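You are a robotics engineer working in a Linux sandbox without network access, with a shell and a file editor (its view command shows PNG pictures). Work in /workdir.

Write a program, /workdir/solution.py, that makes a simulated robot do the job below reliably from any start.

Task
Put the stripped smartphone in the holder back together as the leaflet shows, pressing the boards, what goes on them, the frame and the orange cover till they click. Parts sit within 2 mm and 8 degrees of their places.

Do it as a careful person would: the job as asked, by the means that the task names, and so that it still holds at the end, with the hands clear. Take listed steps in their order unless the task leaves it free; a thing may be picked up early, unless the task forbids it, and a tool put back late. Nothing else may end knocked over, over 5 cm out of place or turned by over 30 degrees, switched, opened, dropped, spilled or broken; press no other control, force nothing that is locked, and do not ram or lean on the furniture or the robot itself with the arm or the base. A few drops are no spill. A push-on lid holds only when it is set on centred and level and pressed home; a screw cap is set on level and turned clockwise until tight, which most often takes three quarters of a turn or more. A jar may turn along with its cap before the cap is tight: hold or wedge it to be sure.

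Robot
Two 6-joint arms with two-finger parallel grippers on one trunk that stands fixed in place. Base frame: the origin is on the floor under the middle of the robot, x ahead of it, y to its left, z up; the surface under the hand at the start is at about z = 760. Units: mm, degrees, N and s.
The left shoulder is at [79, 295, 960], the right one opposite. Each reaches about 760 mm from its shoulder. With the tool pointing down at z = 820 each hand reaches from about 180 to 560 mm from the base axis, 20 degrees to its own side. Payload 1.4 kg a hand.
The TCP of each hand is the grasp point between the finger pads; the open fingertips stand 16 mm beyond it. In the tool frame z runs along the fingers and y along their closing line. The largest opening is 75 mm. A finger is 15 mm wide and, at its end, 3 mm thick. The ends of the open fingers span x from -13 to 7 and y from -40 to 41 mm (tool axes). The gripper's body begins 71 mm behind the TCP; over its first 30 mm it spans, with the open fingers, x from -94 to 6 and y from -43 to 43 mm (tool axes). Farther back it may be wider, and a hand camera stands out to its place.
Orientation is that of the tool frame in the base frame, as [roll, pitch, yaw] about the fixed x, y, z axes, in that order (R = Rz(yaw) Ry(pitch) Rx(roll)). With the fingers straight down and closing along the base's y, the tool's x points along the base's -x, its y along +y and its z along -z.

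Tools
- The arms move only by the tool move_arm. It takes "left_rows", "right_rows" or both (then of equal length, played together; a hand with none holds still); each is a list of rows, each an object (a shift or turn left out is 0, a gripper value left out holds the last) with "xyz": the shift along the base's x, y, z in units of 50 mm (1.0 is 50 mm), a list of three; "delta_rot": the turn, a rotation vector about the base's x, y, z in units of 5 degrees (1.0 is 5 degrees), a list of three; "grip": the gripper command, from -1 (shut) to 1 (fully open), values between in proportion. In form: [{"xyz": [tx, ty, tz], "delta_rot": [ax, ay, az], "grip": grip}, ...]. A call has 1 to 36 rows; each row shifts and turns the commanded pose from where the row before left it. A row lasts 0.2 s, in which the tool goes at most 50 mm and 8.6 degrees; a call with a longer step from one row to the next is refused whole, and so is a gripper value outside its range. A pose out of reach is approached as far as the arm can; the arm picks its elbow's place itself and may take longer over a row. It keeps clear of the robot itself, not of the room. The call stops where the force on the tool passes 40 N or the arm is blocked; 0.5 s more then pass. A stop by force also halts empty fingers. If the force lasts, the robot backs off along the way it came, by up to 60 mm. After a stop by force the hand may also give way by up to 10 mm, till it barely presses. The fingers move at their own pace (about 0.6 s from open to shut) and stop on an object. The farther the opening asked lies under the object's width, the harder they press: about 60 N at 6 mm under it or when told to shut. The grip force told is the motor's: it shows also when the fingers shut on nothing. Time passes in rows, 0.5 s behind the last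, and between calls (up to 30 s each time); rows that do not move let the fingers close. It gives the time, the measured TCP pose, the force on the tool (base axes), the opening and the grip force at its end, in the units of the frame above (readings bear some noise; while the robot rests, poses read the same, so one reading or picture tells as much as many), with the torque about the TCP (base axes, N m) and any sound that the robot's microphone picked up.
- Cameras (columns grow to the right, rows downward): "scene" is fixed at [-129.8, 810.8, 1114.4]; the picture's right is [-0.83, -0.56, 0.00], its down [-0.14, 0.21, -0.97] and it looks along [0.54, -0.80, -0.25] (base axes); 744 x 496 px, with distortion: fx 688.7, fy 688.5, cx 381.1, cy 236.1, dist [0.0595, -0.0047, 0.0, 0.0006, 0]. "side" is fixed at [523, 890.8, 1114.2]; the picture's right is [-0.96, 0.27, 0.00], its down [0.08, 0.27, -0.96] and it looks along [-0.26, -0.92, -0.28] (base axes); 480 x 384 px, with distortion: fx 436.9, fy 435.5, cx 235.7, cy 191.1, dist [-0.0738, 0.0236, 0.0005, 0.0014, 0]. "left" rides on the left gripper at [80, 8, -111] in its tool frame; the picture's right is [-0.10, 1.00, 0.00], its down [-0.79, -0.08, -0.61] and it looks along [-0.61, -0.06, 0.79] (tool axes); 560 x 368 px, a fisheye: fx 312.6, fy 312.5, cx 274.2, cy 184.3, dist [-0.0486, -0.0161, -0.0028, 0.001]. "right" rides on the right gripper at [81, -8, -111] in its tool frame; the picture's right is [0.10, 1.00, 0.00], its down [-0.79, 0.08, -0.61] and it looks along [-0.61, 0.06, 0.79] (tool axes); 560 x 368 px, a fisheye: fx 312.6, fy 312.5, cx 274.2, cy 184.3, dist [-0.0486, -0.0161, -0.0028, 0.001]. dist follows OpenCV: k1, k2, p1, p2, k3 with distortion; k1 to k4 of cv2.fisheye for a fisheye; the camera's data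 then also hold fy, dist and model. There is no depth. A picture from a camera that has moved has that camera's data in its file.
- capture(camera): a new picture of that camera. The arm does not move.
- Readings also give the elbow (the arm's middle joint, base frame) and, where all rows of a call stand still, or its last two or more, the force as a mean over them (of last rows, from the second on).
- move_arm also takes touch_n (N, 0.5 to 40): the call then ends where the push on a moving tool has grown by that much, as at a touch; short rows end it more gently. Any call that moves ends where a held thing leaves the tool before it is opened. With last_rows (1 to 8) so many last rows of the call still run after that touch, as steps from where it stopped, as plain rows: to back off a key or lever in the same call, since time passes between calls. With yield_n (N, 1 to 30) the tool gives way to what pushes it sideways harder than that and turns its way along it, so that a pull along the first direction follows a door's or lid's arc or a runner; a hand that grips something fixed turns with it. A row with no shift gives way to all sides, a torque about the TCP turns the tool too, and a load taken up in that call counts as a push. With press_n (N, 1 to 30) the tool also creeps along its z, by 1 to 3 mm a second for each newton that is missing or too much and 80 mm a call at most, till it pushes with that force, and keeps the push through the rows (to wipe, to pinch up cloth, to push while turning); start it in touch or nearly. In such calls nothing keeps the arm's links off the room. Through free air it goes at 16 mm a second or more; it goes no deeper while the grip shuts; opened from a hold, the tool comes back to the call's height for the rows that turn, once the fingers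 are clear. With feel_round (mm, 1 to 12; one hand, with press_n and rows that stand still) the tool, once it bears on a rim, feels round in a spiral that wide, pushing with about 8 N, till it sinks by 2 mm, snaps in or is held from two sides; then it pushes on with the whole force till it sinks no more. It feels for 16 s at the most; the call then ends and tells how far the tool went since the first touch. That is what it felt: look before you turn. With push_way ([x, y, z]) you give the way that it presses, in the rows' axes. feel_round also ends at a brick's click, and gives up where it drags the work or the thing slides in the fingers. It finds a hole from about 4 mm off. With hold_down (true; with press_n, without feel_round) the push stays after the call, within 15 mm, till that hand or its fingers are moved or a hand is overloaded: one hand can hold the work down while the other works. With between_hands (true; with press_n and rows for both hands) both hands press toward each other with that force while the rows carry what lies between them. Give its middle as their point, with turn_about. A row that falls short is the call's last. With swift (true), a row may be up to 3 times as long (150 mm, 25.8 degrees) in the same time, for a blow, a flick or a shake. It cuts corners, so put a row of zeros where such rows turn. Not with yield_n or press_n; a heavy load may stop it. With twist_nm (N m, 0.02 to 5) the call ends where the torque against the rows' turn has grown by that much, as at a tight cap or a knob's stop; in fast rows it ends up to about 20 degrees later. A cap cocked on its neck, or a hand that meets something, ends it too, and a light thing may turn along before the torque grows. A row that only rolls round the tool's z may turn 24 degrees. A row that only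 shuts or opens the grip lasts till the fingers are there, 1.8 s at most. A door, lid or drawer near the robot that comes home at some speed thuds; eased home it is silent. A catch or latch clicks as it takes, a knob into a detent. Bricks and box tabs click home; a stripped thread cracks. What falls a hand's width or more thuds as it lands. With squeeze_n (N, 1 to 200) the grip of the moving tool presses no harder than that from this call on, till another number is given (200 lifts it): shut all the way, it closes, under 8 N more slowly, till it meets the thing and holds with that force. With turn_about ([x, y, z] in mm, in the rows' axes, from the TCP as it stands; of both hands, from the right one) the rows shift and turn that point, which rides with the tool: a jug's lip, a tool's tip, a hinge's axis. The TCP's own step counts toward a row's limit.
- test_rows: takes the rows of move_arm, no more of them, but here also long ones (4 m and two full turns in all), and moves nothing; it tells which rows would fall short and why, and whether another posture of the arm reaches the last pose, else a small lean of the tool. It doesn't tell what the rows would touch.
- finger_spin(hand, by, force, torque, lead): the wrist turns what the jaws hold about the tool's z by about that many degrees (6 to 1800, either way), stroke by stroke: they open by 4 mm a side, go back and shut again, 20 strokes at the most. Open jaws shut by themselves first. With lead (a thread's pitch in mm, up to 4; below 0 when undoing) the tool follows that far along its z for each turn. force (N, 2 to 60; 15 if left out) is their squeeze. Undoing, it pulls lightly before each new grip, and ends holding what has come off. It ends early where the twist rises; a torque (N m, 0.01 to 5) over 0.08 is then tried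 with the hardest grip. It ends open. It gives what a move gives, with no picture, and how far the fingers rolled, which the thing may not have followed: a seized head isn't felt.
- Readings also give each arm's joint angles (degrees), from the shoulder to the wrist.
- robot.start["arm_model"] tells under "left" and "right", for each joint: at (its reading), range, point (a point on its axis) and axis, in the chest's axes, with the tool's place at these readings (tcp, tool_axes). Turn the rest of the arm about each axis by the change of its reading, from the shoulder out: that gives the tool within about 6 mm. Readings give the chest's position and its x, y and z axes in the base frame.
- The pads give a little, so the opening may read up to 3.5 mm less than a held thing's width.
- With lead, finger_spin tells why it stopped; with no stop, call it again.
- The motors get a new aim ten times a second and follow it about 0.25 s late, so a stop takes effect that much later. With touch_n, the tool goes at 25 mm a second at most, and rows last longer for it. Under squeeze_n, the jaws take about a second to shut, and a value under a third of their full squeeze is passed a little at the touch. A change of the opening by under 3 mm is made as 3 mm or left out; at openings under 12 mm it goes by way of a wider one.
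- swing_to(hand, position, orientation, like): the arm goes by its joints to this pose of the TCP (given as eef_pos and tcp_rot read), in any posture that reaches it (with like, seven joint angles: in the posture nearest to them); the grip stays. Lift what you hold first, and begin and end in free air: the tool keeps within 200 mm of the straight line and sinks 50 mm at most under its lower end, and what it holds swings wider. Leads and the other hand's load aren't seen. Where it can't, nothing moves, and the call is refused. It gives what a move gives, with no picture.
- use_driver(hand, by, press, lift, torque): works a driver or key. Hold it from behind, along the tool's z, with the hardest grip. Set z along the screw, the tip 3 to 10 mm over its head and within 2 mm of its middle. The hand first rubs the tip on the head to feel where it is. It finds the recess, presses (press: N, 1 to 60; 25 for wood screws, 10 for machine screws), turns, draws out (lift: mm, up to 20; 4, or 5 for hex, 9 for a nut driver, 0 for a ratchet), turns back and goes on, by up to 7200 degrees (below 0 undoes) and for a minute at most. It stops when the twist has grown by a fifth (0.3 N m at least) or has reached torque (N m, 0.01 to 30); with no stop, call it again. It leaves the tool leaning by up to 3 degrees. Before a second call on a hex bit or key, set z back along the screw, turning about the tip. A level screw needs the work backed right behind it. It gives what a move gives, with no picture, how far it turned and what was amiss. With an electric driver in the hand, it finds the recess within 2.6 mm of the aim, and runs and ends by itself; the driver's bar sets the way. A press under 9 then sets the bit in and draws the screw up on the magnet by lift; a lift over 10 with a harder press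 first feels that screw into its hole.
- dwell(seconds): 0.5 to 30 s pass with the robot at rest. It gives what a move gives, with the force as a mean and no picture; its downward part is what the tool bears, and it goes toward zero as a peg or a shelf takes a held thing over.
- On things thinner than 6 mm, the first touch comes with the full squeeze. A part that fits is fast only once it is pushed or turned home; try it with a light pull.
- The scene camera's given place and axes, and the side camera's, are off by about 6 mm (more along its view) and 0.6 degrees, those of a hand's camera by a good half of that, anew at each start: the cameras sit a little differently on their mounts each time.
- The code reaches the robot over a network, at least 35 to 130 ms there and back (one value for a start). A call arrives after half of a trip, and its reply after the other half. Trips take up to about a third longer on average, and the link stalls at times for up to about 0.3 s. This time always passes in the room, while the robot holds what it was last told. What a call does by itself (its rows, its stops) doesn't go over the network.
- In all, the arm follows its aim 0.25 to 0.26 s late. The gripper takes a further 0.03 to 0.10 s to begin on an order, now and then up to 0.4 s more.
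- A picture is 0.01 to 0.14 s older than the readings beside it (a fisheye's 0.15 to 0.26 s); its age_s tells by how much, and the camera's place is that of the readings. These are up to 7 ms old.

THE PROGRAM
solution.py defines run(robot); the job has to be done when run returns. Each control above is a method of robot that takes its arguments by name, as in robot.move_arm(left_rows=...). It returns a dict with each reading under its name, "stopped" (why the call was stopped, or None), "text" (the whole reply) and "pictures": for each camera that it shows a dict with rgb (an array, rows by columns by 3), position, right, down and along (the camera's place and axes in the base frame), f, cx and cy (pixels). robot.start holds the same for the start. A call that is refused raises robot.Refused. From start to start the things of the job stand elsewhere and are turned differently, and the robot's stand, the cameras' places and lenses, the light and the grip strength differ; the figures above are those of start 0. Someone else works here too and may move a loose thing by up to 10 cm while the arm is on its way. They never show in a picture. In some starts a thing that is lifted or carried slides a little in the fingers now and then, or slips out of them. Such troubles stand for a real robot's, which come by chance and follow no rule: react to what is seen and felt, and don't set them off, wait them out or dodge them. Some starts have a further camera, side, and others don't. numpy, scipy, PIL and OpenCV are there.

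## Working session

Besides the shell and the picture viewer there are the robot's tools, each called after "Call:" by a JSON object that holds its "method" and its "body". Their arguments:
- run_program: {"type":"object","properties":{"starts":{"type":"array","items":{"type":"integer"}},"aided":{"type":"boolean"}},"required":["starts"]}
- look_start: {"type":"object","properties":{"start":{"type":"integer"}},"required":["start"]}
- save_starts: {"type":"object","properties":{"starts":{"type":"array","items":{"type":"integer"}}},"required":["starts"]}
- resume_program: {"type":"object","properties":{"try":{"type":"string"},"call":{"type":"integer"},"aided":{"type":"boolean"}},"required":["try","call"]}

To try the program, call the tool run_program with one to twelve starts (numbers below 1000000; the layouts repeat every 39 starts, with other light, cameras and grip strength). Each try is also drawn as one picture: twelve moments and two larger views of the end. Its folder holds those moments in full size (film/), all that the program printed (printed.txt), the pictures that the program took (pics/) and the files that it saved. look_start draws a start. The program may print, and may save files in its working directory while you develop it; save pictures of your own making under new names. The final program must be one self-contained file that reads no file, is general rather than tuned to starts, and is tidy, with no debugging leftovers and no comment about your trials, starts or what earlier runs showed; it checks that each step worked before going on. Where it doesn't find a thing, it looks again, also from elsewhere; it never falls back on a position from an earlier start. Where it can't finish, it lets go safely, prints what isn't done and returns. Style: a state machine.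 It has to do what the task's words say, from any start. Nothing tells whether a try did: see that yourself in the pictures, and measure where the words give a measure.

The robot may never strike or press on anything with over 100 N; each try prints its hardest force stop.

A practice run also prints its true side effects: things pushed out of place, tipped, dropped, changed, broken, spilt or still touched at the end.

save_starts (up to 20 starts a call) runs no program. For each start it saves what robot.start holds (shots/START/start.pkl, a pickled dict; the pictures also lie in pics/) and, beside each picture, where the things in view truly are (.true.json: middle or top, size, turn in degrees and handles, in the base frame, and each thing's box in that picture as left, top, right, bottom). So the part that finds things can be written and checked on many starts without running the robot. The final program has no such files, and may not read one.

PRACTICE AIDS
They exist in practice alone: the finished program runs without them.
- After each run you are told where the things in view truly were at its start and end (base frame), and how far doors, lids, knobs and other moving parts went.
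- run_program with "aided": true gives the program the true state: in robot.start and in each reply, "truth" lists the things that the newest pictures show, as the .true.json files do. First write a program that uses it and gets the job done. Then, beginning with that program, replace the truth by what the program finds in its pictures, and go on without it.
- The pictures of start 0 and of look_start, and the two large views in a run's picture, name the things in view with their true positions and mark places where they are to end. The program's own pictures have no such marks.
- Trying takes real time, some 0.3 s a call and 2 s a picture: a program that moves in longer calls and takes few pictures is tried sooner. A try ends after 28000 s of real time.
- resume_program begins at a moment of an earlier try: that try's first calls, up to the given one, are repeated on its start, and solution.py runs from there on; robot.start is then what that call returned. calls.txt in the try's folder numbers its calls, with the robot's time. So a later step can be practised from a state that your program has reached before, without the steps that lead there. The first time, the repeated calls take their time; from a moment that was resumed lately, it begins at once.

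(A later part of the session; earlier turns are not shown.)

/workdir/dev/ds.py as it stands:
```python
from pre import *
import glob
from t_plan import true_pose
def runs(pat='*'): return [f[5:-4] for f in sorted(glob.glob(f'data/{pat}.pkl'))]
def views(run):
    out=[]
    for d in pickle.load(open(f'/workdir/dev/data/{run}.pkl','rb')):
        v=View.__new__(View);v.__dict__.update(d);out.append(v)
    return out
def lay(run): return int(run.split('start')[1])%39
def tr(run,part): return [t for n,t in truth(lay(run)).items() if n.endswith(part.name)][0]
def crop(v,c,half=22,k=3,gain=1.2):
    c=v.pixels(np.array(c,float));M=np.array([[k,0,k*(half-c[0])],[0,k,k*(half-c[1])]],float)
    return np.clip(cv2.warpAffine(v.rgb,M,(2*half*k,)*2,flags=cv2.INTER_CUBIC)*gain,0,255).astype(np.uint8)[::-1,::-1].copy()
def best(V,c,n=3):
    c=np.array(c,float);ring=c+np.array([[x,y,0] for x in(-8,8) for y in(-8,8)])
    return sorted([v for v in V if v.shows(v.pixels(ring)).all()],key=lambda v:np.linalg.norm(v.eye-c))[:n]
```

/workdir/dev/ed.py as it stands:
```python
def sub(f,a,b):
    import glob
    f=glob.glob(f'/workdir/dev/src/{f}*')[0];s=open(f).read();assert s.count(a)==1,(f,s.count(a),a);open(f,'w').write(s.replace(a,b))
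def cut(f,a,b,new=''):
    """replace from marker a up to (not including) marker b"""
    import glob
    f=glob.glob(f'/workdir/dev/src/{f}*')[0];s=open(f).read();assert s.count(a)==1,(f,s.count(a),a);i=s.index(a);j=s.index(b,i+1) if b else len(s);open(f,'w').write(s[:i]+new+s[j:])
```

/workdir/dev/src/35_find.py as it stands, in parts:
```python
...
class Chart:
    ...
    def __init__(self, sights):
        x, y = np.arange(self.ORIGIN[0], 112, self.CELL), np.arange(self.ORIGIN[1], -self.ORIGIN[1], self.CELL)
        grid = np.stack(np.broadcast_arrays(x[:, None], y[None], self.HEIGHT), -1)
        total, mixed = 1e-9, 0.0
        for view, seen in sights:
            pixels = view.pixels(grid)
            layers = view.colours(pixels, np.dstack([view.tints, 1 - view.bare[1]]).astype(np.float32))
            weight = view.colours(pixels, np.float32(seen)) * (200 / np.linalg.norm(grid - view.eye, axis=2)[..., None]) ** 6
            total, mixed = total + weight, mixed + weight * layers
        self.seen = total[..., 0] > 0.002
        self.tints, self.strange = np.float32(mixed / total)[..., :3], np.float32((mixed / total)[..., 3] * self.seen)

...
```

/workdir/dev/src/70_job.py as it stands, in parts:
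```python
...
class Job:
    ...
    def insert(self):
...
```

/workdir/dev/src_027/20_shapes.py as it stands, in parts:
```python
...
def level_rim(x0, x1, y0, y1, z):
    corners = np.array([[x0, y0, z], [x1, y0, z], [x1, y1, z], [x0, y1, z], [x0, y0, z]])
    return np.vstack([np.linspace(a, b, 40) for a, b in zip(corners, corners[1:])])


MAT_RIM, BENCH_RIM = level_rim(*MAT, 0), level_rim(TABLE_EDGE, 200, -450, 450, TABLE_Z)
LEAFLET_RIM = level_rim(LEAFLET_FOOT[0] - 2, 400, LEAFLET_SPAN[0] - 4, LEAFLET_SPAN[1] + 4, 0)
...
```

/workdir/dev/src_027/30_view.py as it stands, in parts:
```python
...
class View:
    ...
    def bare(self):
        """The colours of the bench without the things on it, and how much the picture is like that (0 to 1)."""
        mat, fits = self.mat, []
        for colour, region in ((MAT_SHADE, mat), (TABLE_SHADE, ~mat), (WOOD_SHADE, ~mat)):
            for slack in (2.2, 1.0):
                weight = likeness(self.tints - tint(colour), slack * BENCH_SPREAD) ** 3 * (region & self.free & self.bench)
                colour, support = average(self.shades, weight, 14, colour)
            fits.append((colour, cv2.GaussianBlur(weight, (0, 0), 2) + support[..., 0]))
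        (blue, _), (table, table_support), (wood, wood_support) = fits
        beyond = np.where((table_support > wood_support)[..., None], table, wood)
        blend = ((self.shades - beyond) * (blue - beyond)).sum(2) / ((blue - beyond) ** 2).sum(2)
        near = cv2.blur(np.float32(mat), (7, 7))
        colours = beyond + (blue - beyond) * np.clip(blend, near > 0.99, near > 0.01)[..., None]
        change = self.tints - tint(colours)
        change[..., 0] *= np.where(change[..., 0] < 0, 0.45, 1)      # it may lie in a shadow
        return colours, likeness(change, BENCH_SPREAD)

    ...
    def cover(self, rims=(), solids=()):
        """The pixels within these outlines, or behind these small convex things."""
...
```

```bash
cd /workdir/dev/src; cat 70_job.py
```

```text
# ---------------------------------------------------------------- the job

class State(enum.Enum):
    CALIBRATE, SURVEY, NEXT, EXAMINE, PLAN, PICK, LAY_DOWN, INSERT, CHECK, RUB, PRESS, RECOVER, FINISH, DONE = range(14)


SQUEEZE = 45
NUDGES = np.array([(0, 0, 0), (2, 0, 0), (-2, 0, 0), (0, 2, 0), (0, -2, 0), (2, 2, 0), (2, -2, 0), (-2, 2, 0), (-2, -2, 0)], float)
DRAG_LOAD = 4.0
MOST_SETBACKS = 12
SURVEY_STOPS = (((-90, 0, 0, 0), (-70, 110, 0, -10), (-70, 250, 15, -10), (-150, 260, 0, -15), (-150, 100, -20, -15),
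                 (-40, 30, -30, 20)),
                ((-150, 20, 20, -10), (-20, 80, -45, 0), (10, 190, -20, 5), (-20, 310, 20, 0), (-130, 330, 30, -10),
                 (-160, 180, 0, -20)))      # the left hand's x, y, bearing and lean


class Job:
    """The state machine: each state is a method that returns the next one."""

    def __init__(self, robot):
        self.robot, self.bench = robot, Bench()
        self.arms = [Arm(robot, name) for name in ("left", "right")]
        self.planners, self.setbacks = {}, Counter()
        self.part = self.hold = None
        self.held = None        # the part's pose in the hand
        self.doubtful = set()       # the parts whose lie has to be seen from near by
        self.touches = []       # what the fingertips have done to the part since it was set down
        self.lost_at = None     # where to look first for a part whose place is unknown
        self.shunned = []       # parts with places where they only seemed to be
        self.surveys = 0
        self.views = []

    def run(self):
        state = State.CALIBRATE
        while state is not State.DONE:
            log(f"== {state.name} {self.part and self.part.name} t {self.robot.t} cpu {time.process_time():.0f}")  # dev
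            try:
                state = getattr(self, state.name.lower())()
            except (Trouble, self.robot.Refused) as trouble:
                log("TROUBLE", trouble, self.arm.reply["stopped"])  # dev
                state = self.setback(State.RECOVER) if state is not State.FINISH else State.DONE
        left = [part.name for part in self.bench.parts if part not in self.bench.seated]
        print("Not done: " + ", ".join(left) if left else "The phone is assembled.")

    def setback(self, then):
        self.setbacks[self.part] += 1
        return then if self.setbacks[self.part] <= MOST_SETBACKS else State.FINISH

    @property
    def planner(self):
        if self.part not in self.planners:
            self.planners[self.part] = Planner(self.bench, self.arms, self.part)
        return self.planners[self.part]

    @property
    def due(self):
        return next((part for part in self.bench.parts if part not in self.bench.seated), None)

    # -- looking

    def use(self, arm):
        if arm is not self.arm:
            self.arm.park()
        self.arm = arm
        return arm

    def look(self):
        cargo = [apply(self.held, self.part.corners)] if self.arm.gripped else []
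        view = self.arm.locate(self.arm.capture(), BENCH_EDGES, cargo)
        keep(view, self)  # dev
        return view

    def look_round(self, point, views, count):
        """Adds pictures of a point from other sides till there are so many."""
        def cost(option):
            effort, arm, _, sight = option
            nearest = max((sight @ unit(view.eye - point) for view in views), default=0)
            return effort + 3 * (arm is not self.arm) + 0.15 * max(0, 38 - math.acos(min(nearest, 1)) / DEG)

        while len(views) < count:
            options = viewpoints(self.arms, point, 31 if over_holder(point, 45) else 14)
            if not options:
                raise Trouble("there is nowhere to look from")
            _, arm, q, _ = min(options, key=cost)
            self.use(arm).travel(q, FULL_OPENING)
            views = views + [self.look()]
        return views

    def others(self, parts):
        """The outlines of the holder and of all but these parts."""
        stands = [apply(placed, part.stand_corners) for part, placed in self.bench.stands.items() if part not in parts]
        return [HOLDER_CORNERS, KNOB_CORNERS, *stands, *(silhouette(part, placed) for part, placed in self.bench.poses.items()
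                                                         if part not in parts)]

    def spot(self, views, expected, reach):
        """The part's pose, if it lies as expected and within reach of there."""
        part, middle = self.part, apply(expected, self.part.middle)
        if over_holder(middle):
            nudges = [(x, y, 0) for x, y in itertools.product((-2, 0, 2), repeat=2)]
            fit = best_fit(views, part, expected, certainty((2, 2, 0.4), (2, 2, 5)), nudges)
            log("  spot on holder", fit.share, fit.resemblance, tw(inverse(expected) @ fit.pose))  # dev
            return fit.pose if fit.share > 0.3 else None
        sights, swing = best_sights(sights_of(views, self.others([part])), part, middle), min(6, 80 / part.radius)
        find = sights and search(sights, part, middle, reach, swing * np.arange(-4, 5, 2), swing, expected,
                                 apply(expected, part.corners)[:, 2].min())
        log("  spot", find and find.score, find and tw(inverse(expected) @ find.pose))  # dev
        return fit_lying(views, part, find.pose) if find and find.score > 0.1 else None

    def fit_held(self, views, slide, rise):
        """Refines the part's pose in the fingers, where it may have slid and risen by about so much."""
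        closing, up = self.held[1, :3], (self.arm.hand @ self.held)[2, :3]
        along = unit(np.cross(closing, up))
        axes = np.array([along, closing, np.cross(along, closing)])
        to_axes = np.kron(np.eye(2), axes)
        information = to_axes.T @ certainty((slide, 0.3, rise), (0.6, 1.5, 0.8)) @ to_axes
        nudges = np.outer((0, 1.3, -1.3, 2.6, -2.6), axes[2]) if rise > 0.5 else np.zeros((1, 3))
        fit = best_fit([self.arm.inside(view) for view in views], self.part, self.held, information, nudges)
        log(f"  held share {fit.share:.2f} like {fit.resemblance:.2f}", tw(inverse(self.held) @ fit.pose))  # dev
        self.held = fit.pose
        views[-1].part = views[-1].hand @ self.held  # dev
        return fit

    def settle_held(self, view, point, low, high):
        """Moves the held part along the line of sight, on which a picture says least, till a point of it is between two heights."""
        there = apply(view.hand @ self.held, point)
        sight = unit(there - view.eye)
        change = np.clip(there[2], low, high) - there[2]
        self.held = inverse(view.hand) @ shift(*(sight * np.clip(change / sight[2], -3, 3))) @ view.hand @ self.held
        if change: log("  settled", change)  # dev

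    def tour(self, arm, stops):
        """Pictures over an arm's side of the bench, with the fingers at several openings."""
        views = []
        for x, y, bearing, lean in stops:
            postures = (arm.reach(hand_pose((x, y * arm.side, 100), bearing * arm.side, lean + more)) for more in (0, 10, 20, 30))
            q = next((q for q in postures if q is not None), None)
            if q is not None:
                self.use(arm).travel(q, (70, 20, 45)[len(views) % 3])
                views.append(arm.capture())
        return views

    # -- states: finding things

    def calibrate(self):
        """Finds the mat, and learns how each hand and its camera truly stand."""
        pictures = self.robot.start["pictures"]
        if self.setbacks[None]:
            pictures = {name: self.robot.capture(camera=name)["pictures"][name] for name in pictures}
        mat = find_mat([View(picture) for picture in pictures.values()])
        if mat is None:
            for arm in self.arms:
                arm.play(arm.ramp([arm.aim + (arm.rest - arm.aim) / 3]))
            return self.setback(State.CALIBRATE)
        for arm in self.arms[::-1]:
            arm.base = inverse(mat)
            arm.park()
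        for arm in self.arms:
            views = self.tour(arm, SURVEY_STOPS[0])
            arm.find_mount(views)
            self.views += [arm.locate(view, BENCH_EDGES) for view in views]
        for view in self.views: keep(view, self)  # dev
        return State.SURVEY

    def survey(self):
        """Looks for all loose parts over the whole bench."""
        bench = self.bench
        if self.surveys:
            self.views = [arm.locate(view, BENCH_EDGES) for arm in sorted(self.arms, key=lambda arm: arm is not self.arm)
                          for view in self.tour(arm, SURVEY_STOPS[self.surveys % 2])]
            for view in self.views: keep(view, self)  # dev
        self.surveys += 1
        loose = [part for part in bench.parts if part not in bench.seated]
        found = take_stock(self.views, loose, self.others(loose), self.shunned, -0.4)
        for part, find in found.items():
            log(f"  found {part.name} {find.score:.2f} {find.level}", tw(find.pose))  # dev
            bench.note(part, find.pose)
        self.doubtful = {part for part, find in found.items() if find.score < 0.45 or find.pose[2, 2] < math.cos(1.5 * DEG)}
        return State.NEXT

    def next(self):
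        self.part = self.due
        if self.part is None:
            return State.FINISH
        return State.PLAN if self.part in self.bench.poses else self.setback(State.SURVEY)

    def examine(self):
        """Looks at the part from near by, or for it round where it was last."""
        part, bench = self.part, self.bench
        point = apply(bench.poses[part], part.middle) if part in bench.poses else self.lost_at
        views = self.look_round(point, [], 3)
        find = take_stock(views, [part], self.others([part]), [], 0.25 - 0.05 * self.setbacks[part]).get(part)
        bench.poses.pop(part, None)
        if not find or np.linalg.norm(apply(find.pose, part.middle) - point) > 15:
            self.shunned.append((part, point[:2]))
            log("  not here", point, find and (find.score, tw(find.pose)))  # dev
            if find and find.score > 0.45:
                bench.note(part, find.pose)
                self.doubtful.add(part)
            return self.setback(State.NEXT)
        bench.note(part, fit_lying(views, part, find.pose))
        self.doubtful.discard(part)
        log(f"  examined {find.score:.2f} {find.level}", tw(bench.poses[part]))  # dev
        for view in views: view.part = bench.poses[part]  # dev
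        return State.PLAN

    def plan(self):
        """Chooses the next move of the part or, if it is hemmed in, of a neighbour."""
        part, bench = self.part, self.bench
        placed = bench.poses[part]
        if part in self.doubtful:
            return State.EXAMINE
        self.hold = self.planner.next_move(aside=part is not self.due)
        if self.hold:
            log("  hold", self.hold.kind, round(self.hold.cost, 1), self.hold.grasp.grip.middle, self.hold.settled is not None and tw(self.hold.settled))  # dev
            return State.PICK
        gaps = {other: gap_to(apply(placed, part.skirt), [(there, other.blocks)]) + 5 * self.setbacks[other]
                for other, there in bench.poses.items() if other is not part and other not in bench.seated}
        if part is self.due and min(gaps.values(), default=math.inf) < 20:
            self.setbacks[part] += 1
            self.part = min(gaps, key=gaps.get)
            return self.setback(State.PLAN)
        return self.setback(State.EXAMINE if part is self.due else State.NEXT)

    # -- states: moving things

    def pick(self):
        part, hold = self.part, self.hold
        arm, grasp, placed = self.use(hold.arm), hold.grasp, hold.turned
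        arm.travel(arm.joints_for(shift(z=HOVER) @ placed @ grasp.hand), hold.opening)
        views = [self.look()]
        placed = self.spot(views, placed, 8)
        if placed is None:
            return self.setback(State.EXAMINE)
        self.bench.poses[part] = placed
        if self.planner.pick_cost(hold, placed)[0] == math.inf:
            return self.setback(State.PLAN)
        top = apply(placed, part.corners)[:, 2].max()
        rise = top + 2.5 - apply(placed @ grasp.hand, tip_corners(hold.opening))[:, 2].min()
        arm.servo(shift(z=rise) @ placed @ grasp.hand, (1.5, 1.5, 2), 1.5)
        placed = self.refine(placed)
        for attempt in range(4):
            arm.servo(shift(z=0.15 * attempt) @ placed @ grasp.hand, (1.2, 1.2, 0.45), 1.2)
            placed = self.bench.poses[part] = self.refine(placed)
            log("  at grasp", arm.count, tw(inverse(placed @ grasp.hand) @ arm.hand), arm.q / DEG)  # dev
            if not self.shut_on(placed):
                self.planner.blame(hold)
                return self.setback(State.RECOVER)
            standing_out = apply(inverse(self.held), tip_corners(grasp.grip.width))[:, 2].min()
            log("  shut", arm.opening - grasp.grip.width, "out", standing_out, grasp.grip.floor)  # dev
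            if hold.laid is not None or standing_out > grasp.grip.floor - 1.2 - 0.15 * attempt or attempt == 3:
                break
            placed = shift(*(arm.hand @ self.held)[:2, 3] - placed[:2, 3]) @ placed
            arm.grip(hold.opening, 10)     # it has ridden up between the fingers
        del self.bench.poses[part]
        arm.lift(HOVER)
        return State.INSERT if hold.laid is None else State.LAY_DOWN

    def refine(self, placed):
        """The part's pose from a new picture, given one that is nearly right."""
        view = self.look()
        fit = best_fit([view], self.part, placed, lying(placed, 0.03, 0.05 if lies_flat(placed) else 2), 0.6 * NUDGES[:5])
        log(f"  near share {fit.share:.2f} like {fit.resemblance:.2f}", tw(inverse(placed) @ fit.pose))  # dev
        view.part = fit.pose  # dev
        return fit.pose

    def shut_on(self, placed):
        """Shuts the fingers on the part and sees how it sits in them; tells whether they hold it."""
        arm, grasp = self.arm, self.hold.grasp
        self.held = inverse(grasp.hand)
        self.held[[0, 2], 3] = (inverse(arm.hand) @ placed)[[0, 2], 3]
        arm.clicked = False
        arm.grip(0, SQUEEZE)
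        if arm.reply["stopped"] or arm.squeeze < 12 or not -3.6 < arm.opening - grasp.grip.width < 1.2:
            log("  missed", arm.opening - grasp.grip.width, arm.squeeze, arm.reply["stopped"])  # dev
            arm.grip(self.hold.opening, 10)
            return False
        arm.gripped = arm.opening
        self.fit_held([self.look()], 0.15, 1.5)
        return True

    def let_go(self, spare):
        """Eases off, opens by a little and rises; gives the part's pose as it was let go."""
        arm, width = self.arm, self.hold.grasp.grip.width
        if arm.clicked:     # a firm grip would lever it out again
            arm.gripped = None
            arm.play([arm.aim], squeeze_n=2)
        with contextlib.suppress(Blocked):
            arm.bear([-1.5 * UP], self.held[:3, 3])
        placed = arm.hand @ self.held
        arm.grip(min(width + spare, FULL_OPENING), 10)
        log("  opened", arm.opening - width)  # dev
        arm.lift(18)
        self.touches = []
        return placed

    def lay_down(self):
        part, hold, arm = self.part, self.hold, self.arm
        if hold.laid is None:
            self.hold = hold = self.planner.lay_down([replace(hold, cost=0.0)])
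            if hold is None:
                raise Trouble("there is no room to lay the part down")
        hand = hold.laid @ hold.grasp.hand
        arm.travel(arm.joints_for(shift(z=HOVER) @ hand))
        self.look()
        arm.servo(shift(z=6) @ hand, (3, 3, 2), 2)
        arm.land(apply(arm.hand @ self.held, part.corners)[:, 2].min(), 1.0)
        middle = apply(self.let_go(hold.opening - hold.grasp.grip.width), part.middle)
        self.bench.poses[part] = resting(part, hold.settled, middle, 0.0)
        if hold.grasp.laying and abs(hold.grasp.lean) > 45:
            self.doubtful.add(part)
        return State.NEXT

    def land_corner(self, corner, wanted, accept):
        """Sets a point of the held part down over its seat; gives by how much it is off, if that is accepted."""
        part, arm, goal = self.part, self.arm, self.bench.seat(self.part)
        bias = np.zeros(2)
        arm.servo(shift(z=part.rim + 4.5) @ goal @ wanted @ inverse(self.held), (1.5, 1.5, 2), 1.2, apply(self.held, corner))
        self.views = self.views[-1:] + [self.look()]
        self.fit_held(self.views, 0.6, 0.6)
        for _ in range(3):
            point = apply(self.held, corner)
            arm.servo(goal @ shift(*bias, part.rim + 1.6) @ wanted @ inverse(self.held), (0.7, 0.7, 1.1),
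                      np.clip(30 / part.radius, 0.35, 1), point)
            hover = apply(inverse(goal) @ arm.hand, point) - apply(wanted, corner)  # dev
            arm.land(apply(inverse(goal) @ arm.hand, point)[2], part.rim + 0.5, point)
            view = self.look()
            self.settle_held(view, corner, goal[2, 3] - 0.3, math.inf)
            placed = view.part = inverse(goal) @ view.hand @ self.held
            miss = apply(placed, corner) - apply(wanted, corner)
            view.part = goal @ placed  # dev
            log("  landed", arm.count, hover, "->", miss, f"yaw {heading(placed):.1f}")  # dev
            if accept(miss[:2], heading(placed)):
                return miss[:2]
            bias -= 0.5 * np.clip(miss[:2], -2, 2)
            arm.lift(part.rim + 2.5 - miss[2])
        return None

    def drag(self, point, way, room, first):
        """Draws a point of the hand along x and y in turn, this far to a wall each; tells whether the walls held it."""
        arm, axes = self.arm, self.bench.seat(self.part)[:3, :3]
        start, pull = apply(arm.hand, point), np.array([0, 0, -DRAG_LOAD])
        arm.bear([axes @ pull], point)
        for axis in (first, 1 - first):
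            trace = []  # dev
            for force in (1.8, 2.6, 3.4, 4.2, 5.0, 5.8):
                pull[axis] = way[axis] * force
                arm.bear([axes @ pull], point)
                beyond = way * (axes.T @ (apply(arm.hand, point) - start))[:2] - room
                trace.append(beyond[axis])  # dev
                if beyond.max() > 5.5 or beyond.min() < -room.max() - 4:
                    log("  slid", axis, np.array(trace), beyond)  # dev
                    return False
                if beyond[axis] > 0.5 * force + 0.3:
                    break
            log("  dragged", axis, np.array(trace))  # dev
            pull[axis] = way[axis] * 2.0
        arm.bear([axes @ pull], point)
        return True

    def seek(self, way, first):
        """One try at getting the held part into its seat; tells whether it seems to be in."""
        part, arm, goal = self.part, self.arm, self.bench.seat(self.part)
        inward, short = way * part.guide.value, np.abs(shortfall(part))
        if part.guide is Guide.NOTHING:
            return self.land_corner(np.zeros(3), np.eye(4), lambda miss, yaw: np.abs(miss).max() < 1.3
                                    and abs(yaw) * DEG * part.radius < 0.7) is not None
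        corner = np.array([*way * part.half, 0])
        miss = self.land_corner(corner, entry(part, way), lambda miss, _: np.all((inward * miss < short - 0.6) & (inward * miss > -2.6)))
        point = apply(self.held, corner)
        if miss is None or not self.drag(point, inward, short - inward * miss, first):
            return False
        view = self.look()
        view.part = view.hand @ self.held  # dev
        off = (apply(inverse(goal) @ view.hand, point) - corner) * [*inward, 1]
        log("  cornered", way, off, f"yaw {heading(inverse(goal) @ view.hand @ self.held):.1f}")  # dev
        if off[:2].min() < -1.5 or off[:2].max() > 2.2:
            return False
        level = pose(goal[:3, :3], apply(arm.hand, point) - goal[:3, :3] @ corner - 0.5 * UP) @ inverse(self.held)
        stops = arm.line(level, point)
        arm.bear([goal[:3, :3] @ [*2.5 * inward, -6]] * len(stops), point, stops)
        arm.bear([goal[:3, :3] @ [*2.5 * inward, -6], -6 * UP], self.held[:3, 3])
        view = self.look()
        view.part = view.hand @ self.held  # dev
        off = to_twist(inverse(goal) @ view.hand @ self.held)
        log("  level", tw(inverse(goal) @ view.hand @ self.held))  # dev
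        return arm.clicked or np.abs(off[:2]).max() < 2.0

    def push_home(self, point):
        """Presses ever harder till it clicks."""
        for forces in ((10, 14, 18, 21, 24), (24, 27, 30, 32)):
            if not self.arm.clicked:
                with contextlib.suppress(Blocked):
                    self.arm.bear([-force * UP for force in forces], point)
                log("  pressed", self.arm.force, self.arm.clicked, apply(self.arm.hand, point) - self.bench.seat(self.part)[:3, 3])  # dev

    def insert(self):
        part, hold, arm, goal = self.part, self.hold, self.arm, self.bench.seat(self.part)
        arm.travel(arm.joints_for(shift(z=part.rim + 10) @ goal @ hold.grasp.hand))
        self.views = [self.look()]
        log("  q", arm.q / DEG)  # dev
        for attempt in range(5):
            first = attempt % 2 if part.guide is Guide.POCKET else 0
            if self.seek(hold.ways[attempt % len(hold.ways)], first) or arm.clicked:
                firm = part.clicks and not part.thin
                if firm:
                    self.push_home(self.held[:3, 3])
                if arm.clicked or not firm or attempt:
                    self.bench.poses[part] = self.let_go(2.5)
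                    return State.CHECK
            arm.lift(part.rim + 5)
        self.planner.blame(hold)
        return self.setback(State.LAY_DOWN)

    def check(self):
        """Sees how the part lies after it was let go over its seat, and what is still to be done to it."""
        part, arm, goal = self.part, self.arm, self.bench.seat(self.part)
        if arm.clicked and not DEV_CHECK: return self.seated()  # dev
        arm.grip(min(2 * part.radius + 40, FULL_OPENING), SQUEEZE)
        views = self.look_round(apply(goal, part.middle), [self.look()], 2)
        nudges = [(x, y, 0) for x, y in itertools.product((-2, 0, 2), repeat=2)] + [(0, 0, 2)]
        fit = best_fit(views, part, goal, certainty(1.5, 6), nudges)
        off = to_twist(inverse(goal) @ fit.pose)
        aside, tilt, turned = np.abs(off[:2]).max(), np.abs(off[3:5]).max() / DEG, abs(off[5]) / DEG
        log(f"  check share {fit.share:.2f} like {fit.resemblance:.2f}", tw(inverse(goal) @ fit.pose))  # dev
        for view in views: view.part = fit.pose  # dev
        self.bench.poses[part] = fit.pose
        if arm.clicked or fit.share > 0.35 and not part.clicks and aside < 1.3 and off[2] < 0.85 and tilt < min(7, 90 / part.radius):
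            return self.seated()
        if fit.share < 0.35:
            return self.setback(State.EXAMINE)
        if aside < 3.5 and turned < min(10, 120 / part.radius) and len(self.touches) < 4:
            if part.clicks and aside < 1.3 + 0.7 * (part.guide is not Guide.POCKET) and self.touches[-1:] != [State.PRESS]:
                return State.PRESS
            if part.guide is Guide.POCKET:
                return State.RUB
        self.planner.blame(self.hold)
        return self.setback(State.PLAN)

    def seated(self):
        self.bench.poses[self.part] = self.bench.seat(self.part)
        self.bench.seated.append(self.part)
        return State.NEXT

    def touch(self, state):
        """Sets the fingertips lightly on the part as it lies over its seat; gives the point of the hand that bears."""
        part, placed = self.part, self.bench.seat(self.part)
        self.touches.append(state)
        placed[:2, 3] = self.bench.poses[part][:2, 3]
        arm, hand, point = self.planner.press_pose(placed)
        self.use(arm).travel(arm.joints_for(shift(z=8) @ hand), part.press_opening)
        self.look()
        arm.servo(shift(z=4) @ hand, (1, 1, 1.2), 1, point)
        arm.clicked = False
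        arm.land(apply(arm.hand, point)[2] - apply(hand, point)[2], 2.7, point)
        return point

    def rub(self):
        """Draws a part that rides on its seat's rim into the seat with the fingertips."""
        off = to_twist(inverse(self.bench.seat(self.part)) @ self.bench.poses[self.part])
        lean = off[:2] + 0.5 * self.part.half * [-off[4], off[3]]       # it rides up on the side to which it is off
        way, point = -lean / np.abs(lean).max(), self.touch(State.RUB)
        start = apply(self.arm.hand, point)
        for force in (1.5, 2.3, 3.1, 3.9, 4.7):
            self.arm.bear([[*force * way, -DRAG_LOAD]], point)
            log("  rubbed", way, apply(self.arm.hand, point) - start)  # dev
            if np.linalg.norm((apply(self.arm.hand, point) - start)[:2]) > 3.5:
                break
        self.arm.lift(18)
        return State.CHECK

    def press(self):
        """Presses the part home with the fingertips."""
        self.push_home(self.touch(State.PRESS))
        self.arm.lift(18)
        return State.CHECK

    def recover(self):
        """Gets the hand free after something went wrong."""
        part, arm = self.part, self.arm
        if arm.gripped and arm.clicked:
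            self.let_go(2.5)
            return State.CHECK
        if part and part not in self.bench.poses:
            self.lost_at = apply(arm.hand, TIP) * [1, 1, 0]
        if apply(arm.hand, TIP)[2] < 45:
            arm.lift(15)
        if arm.gripped:
            self.planner.blame(self.hold)
            self.hold = replace(self.hold, laid=None)
            return State.LAY_DOWN
        return State.EXAMINE if part else State.CALIBRATE

    def finish(self):
        """Lets go of whatever is held, low over the bench, and clears the hands away."""
        arm = self.arm
        if arm.gripped:
            self.lay_down()
        arm.park()
        return State.DONE


def run(robot):
    Job(robot).run()
```

```bash
cd /workdir/dev; cat > /tmp/e1.py <<'E'
import sys; sys.path.insert(0,'/workdir/dev')
from ed import *
sub('20','MAT_RIM, BENCH_RIM = level_rim(*MAT, 0), level_rim(TABLE_EDGE, 200, -450, 450, TABLE_Z)','MAT_RIM = level_rim(*MAT, 0)\nBENCH_RIM, WOOD_RIM = (level_rim(x, 200, -450, 450, TABLE_Z) for x in (TABLE_EDGE, -30))')
sub('30','(WOOD_SHADE, ~mat)):','(WOOD_SHADE, ~mat & self.cover([WOOD_RIM]))):')
sub('35','np.arange(self.ORIGIN[0], 112, self.CELL)','np.arange(self.ORIGIN[0], 104, self.CELL)')
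E
python /tmp/e1.py; cat t_stock.py | head -40; time python t_stock.py '026*' 2>&1 | tail -30
```

```text
from ds import *
from t_plan import true_pose
def report(run,V):
    TR=truth(lay(run));parts=make_parts();t=time.process_time()
    F=take_stock(V,parts,[HOLDER_CORNERS,KNOB_CORNERS],[],-0.4);out=[];sc=[]
    for p in parts:
        q,tilt=true_pose(p,TR);c=tr(run,p)['w']
        if p not in F: out.append(f'MISSING {p.name} {c} tilt {tilt}');sc.append('--');continue
        f=F[p];m=apply(f.pose,p.middle);e=np.linalg.norm((m-c)[:2]);n=360/p.symmetry;dy=(heading(f.pose)-heading(q)+n/2)%n-n/2;ft=np.degrees(np.arccos(min(1,f.pose[2,2])));sc.append(f'{f.score*100:.0f}')
        if e>4 or (abs(dy)>16 and p.symmetry<12 and tilt<50) or abs(ft-tilt)>9 or abs(m[2]-c[2])>3.5 or f.score<.25 or tilt>15: out.append(f'{"WRONG "+str(m.round()) if e>8 else ""}{p.name} {c} e {e:.1f} dz {m[2]-c[2]:.1f} dy {dy:.0f} tilt {ft:.0f}/{tilt} sc {f.score:.2f}')
    print(run,len(V),f'cpu {time.process_time()-t:.0f}',' '.join(sc),end='');print('',*out,sep='\n    ',flush=True)
if __name__=='__main__':
    S.DEBUG='-d' in sys.argv
    for pat in sys.argv[1:]:
      for run in runs(pat): report(run,views(run))
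026_start11 12 cpu 31 61 78 98 85 73 72 143 94 29 43 110 155 84 116 122 129
    wide camera [-204.  211.   -1.] e 1.1 dz 0.0 dy -7 tilt 90/90 sc 0.29
026_start12 12 cpu 34 101 79 73 78 85 79 122 95 31 42 121 162 65 120 149 125
026_start14 12 cpu 33 124 12 85 76 92 83 150 96 39 57 115 176 106 129 130 163
    selfie camera [-194.  167.    0.] e 0.7 dz 0.2 dy -6 tilt 43/44 sc 0.12
026_start15 12 cpu 30 81 82 92 33 91 76 136 68 60 46 100 140 72 125 138 162
    vibration motor [-193. -178.   -1.] e 0.9 dz -0.1 dy 1 tilt 90/90 sc 0.33
026_start18 12 cpu 30 104 81 61 -1 81 79 139 107 37 77 107 169 85 119 126 160
    WRONG [-180.  296.    3.]vibration motor [  83. -231.   -1.] e 589.0 dz 3.5 dy 11 tilt 0/90 sc -0.01
026_start19 12 cpu 31 98 68 94 83 88 81 142 90 38 70 99 150 103 114 96 121
    wide camera [63. 86.  3.] e 2.7 dz -0.4 dy -18 tilt 0/0 sc 0.38
026_start20 12 cpu 31 110 85 78 73 78 77 145 101 71 75 40 161 79 117 132 135
    loudspeaker [ -48. -334.    1.] e 4.6 dz -4.4 dy 12 tilt 180/30 sc 0.40
026_start24 12 cpu 35 68 55 89 22 96 81 139 53 58 61 103 171 54 111 148 167
    WRONG [-153.  158.    3.]headphone module [  6. 341.  -2.] e 242.8 dz 4.9 dy -56 tilt 180/90 sc 0.68
    WRONG [  9. 343.  -3.]vibration motor [ 45. 136.   3.] e 210.6 dz -6.5 dy 11 tilt 0/0 sc 0.22
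    WRONG [-121.  131.    3.]link strip [-130.  138.    3.] e 11.7 dz -0.2 dy -1 tilt 0/0 sc 0.54
026_start26 12 cpu 29 111 73 70 91 81 78 144 108 60 36 128 175 104 121 108 150
    main camera [-60. 338.   0.] e 1.3 dz -0.0 dy -2 tilt 90/90 sc 0.36
026_start29 12 cpu 31 97 55 40 80 84 79 134 73 22 76 109 167 94 101 103 149
    wide camera [-201.   46.   -1.] e 1.0 dz 0.0 dy 0 tilt 90/90 sc 0.22
026_start3 12 cpu 31 101 80 94 41 95 84 143 100 51 77 70 169 95 119 140 150
    loudspeaker [-197.   29.    0.] e 0.5 dz 0.4 dy 3 tilt 23/21 sc 0.70
026_start38 12 cpu 34 100 57 53 85 66 76 142 95 56 61 40 164 94 119 131 169
    earpiece [-208. -145.   -3.] e 1.6 dz 0.5 dy 7 tilt 90/180 sc 0.53
real	6m32.704s
user	6m17.990s
sys	0m3.794s
```

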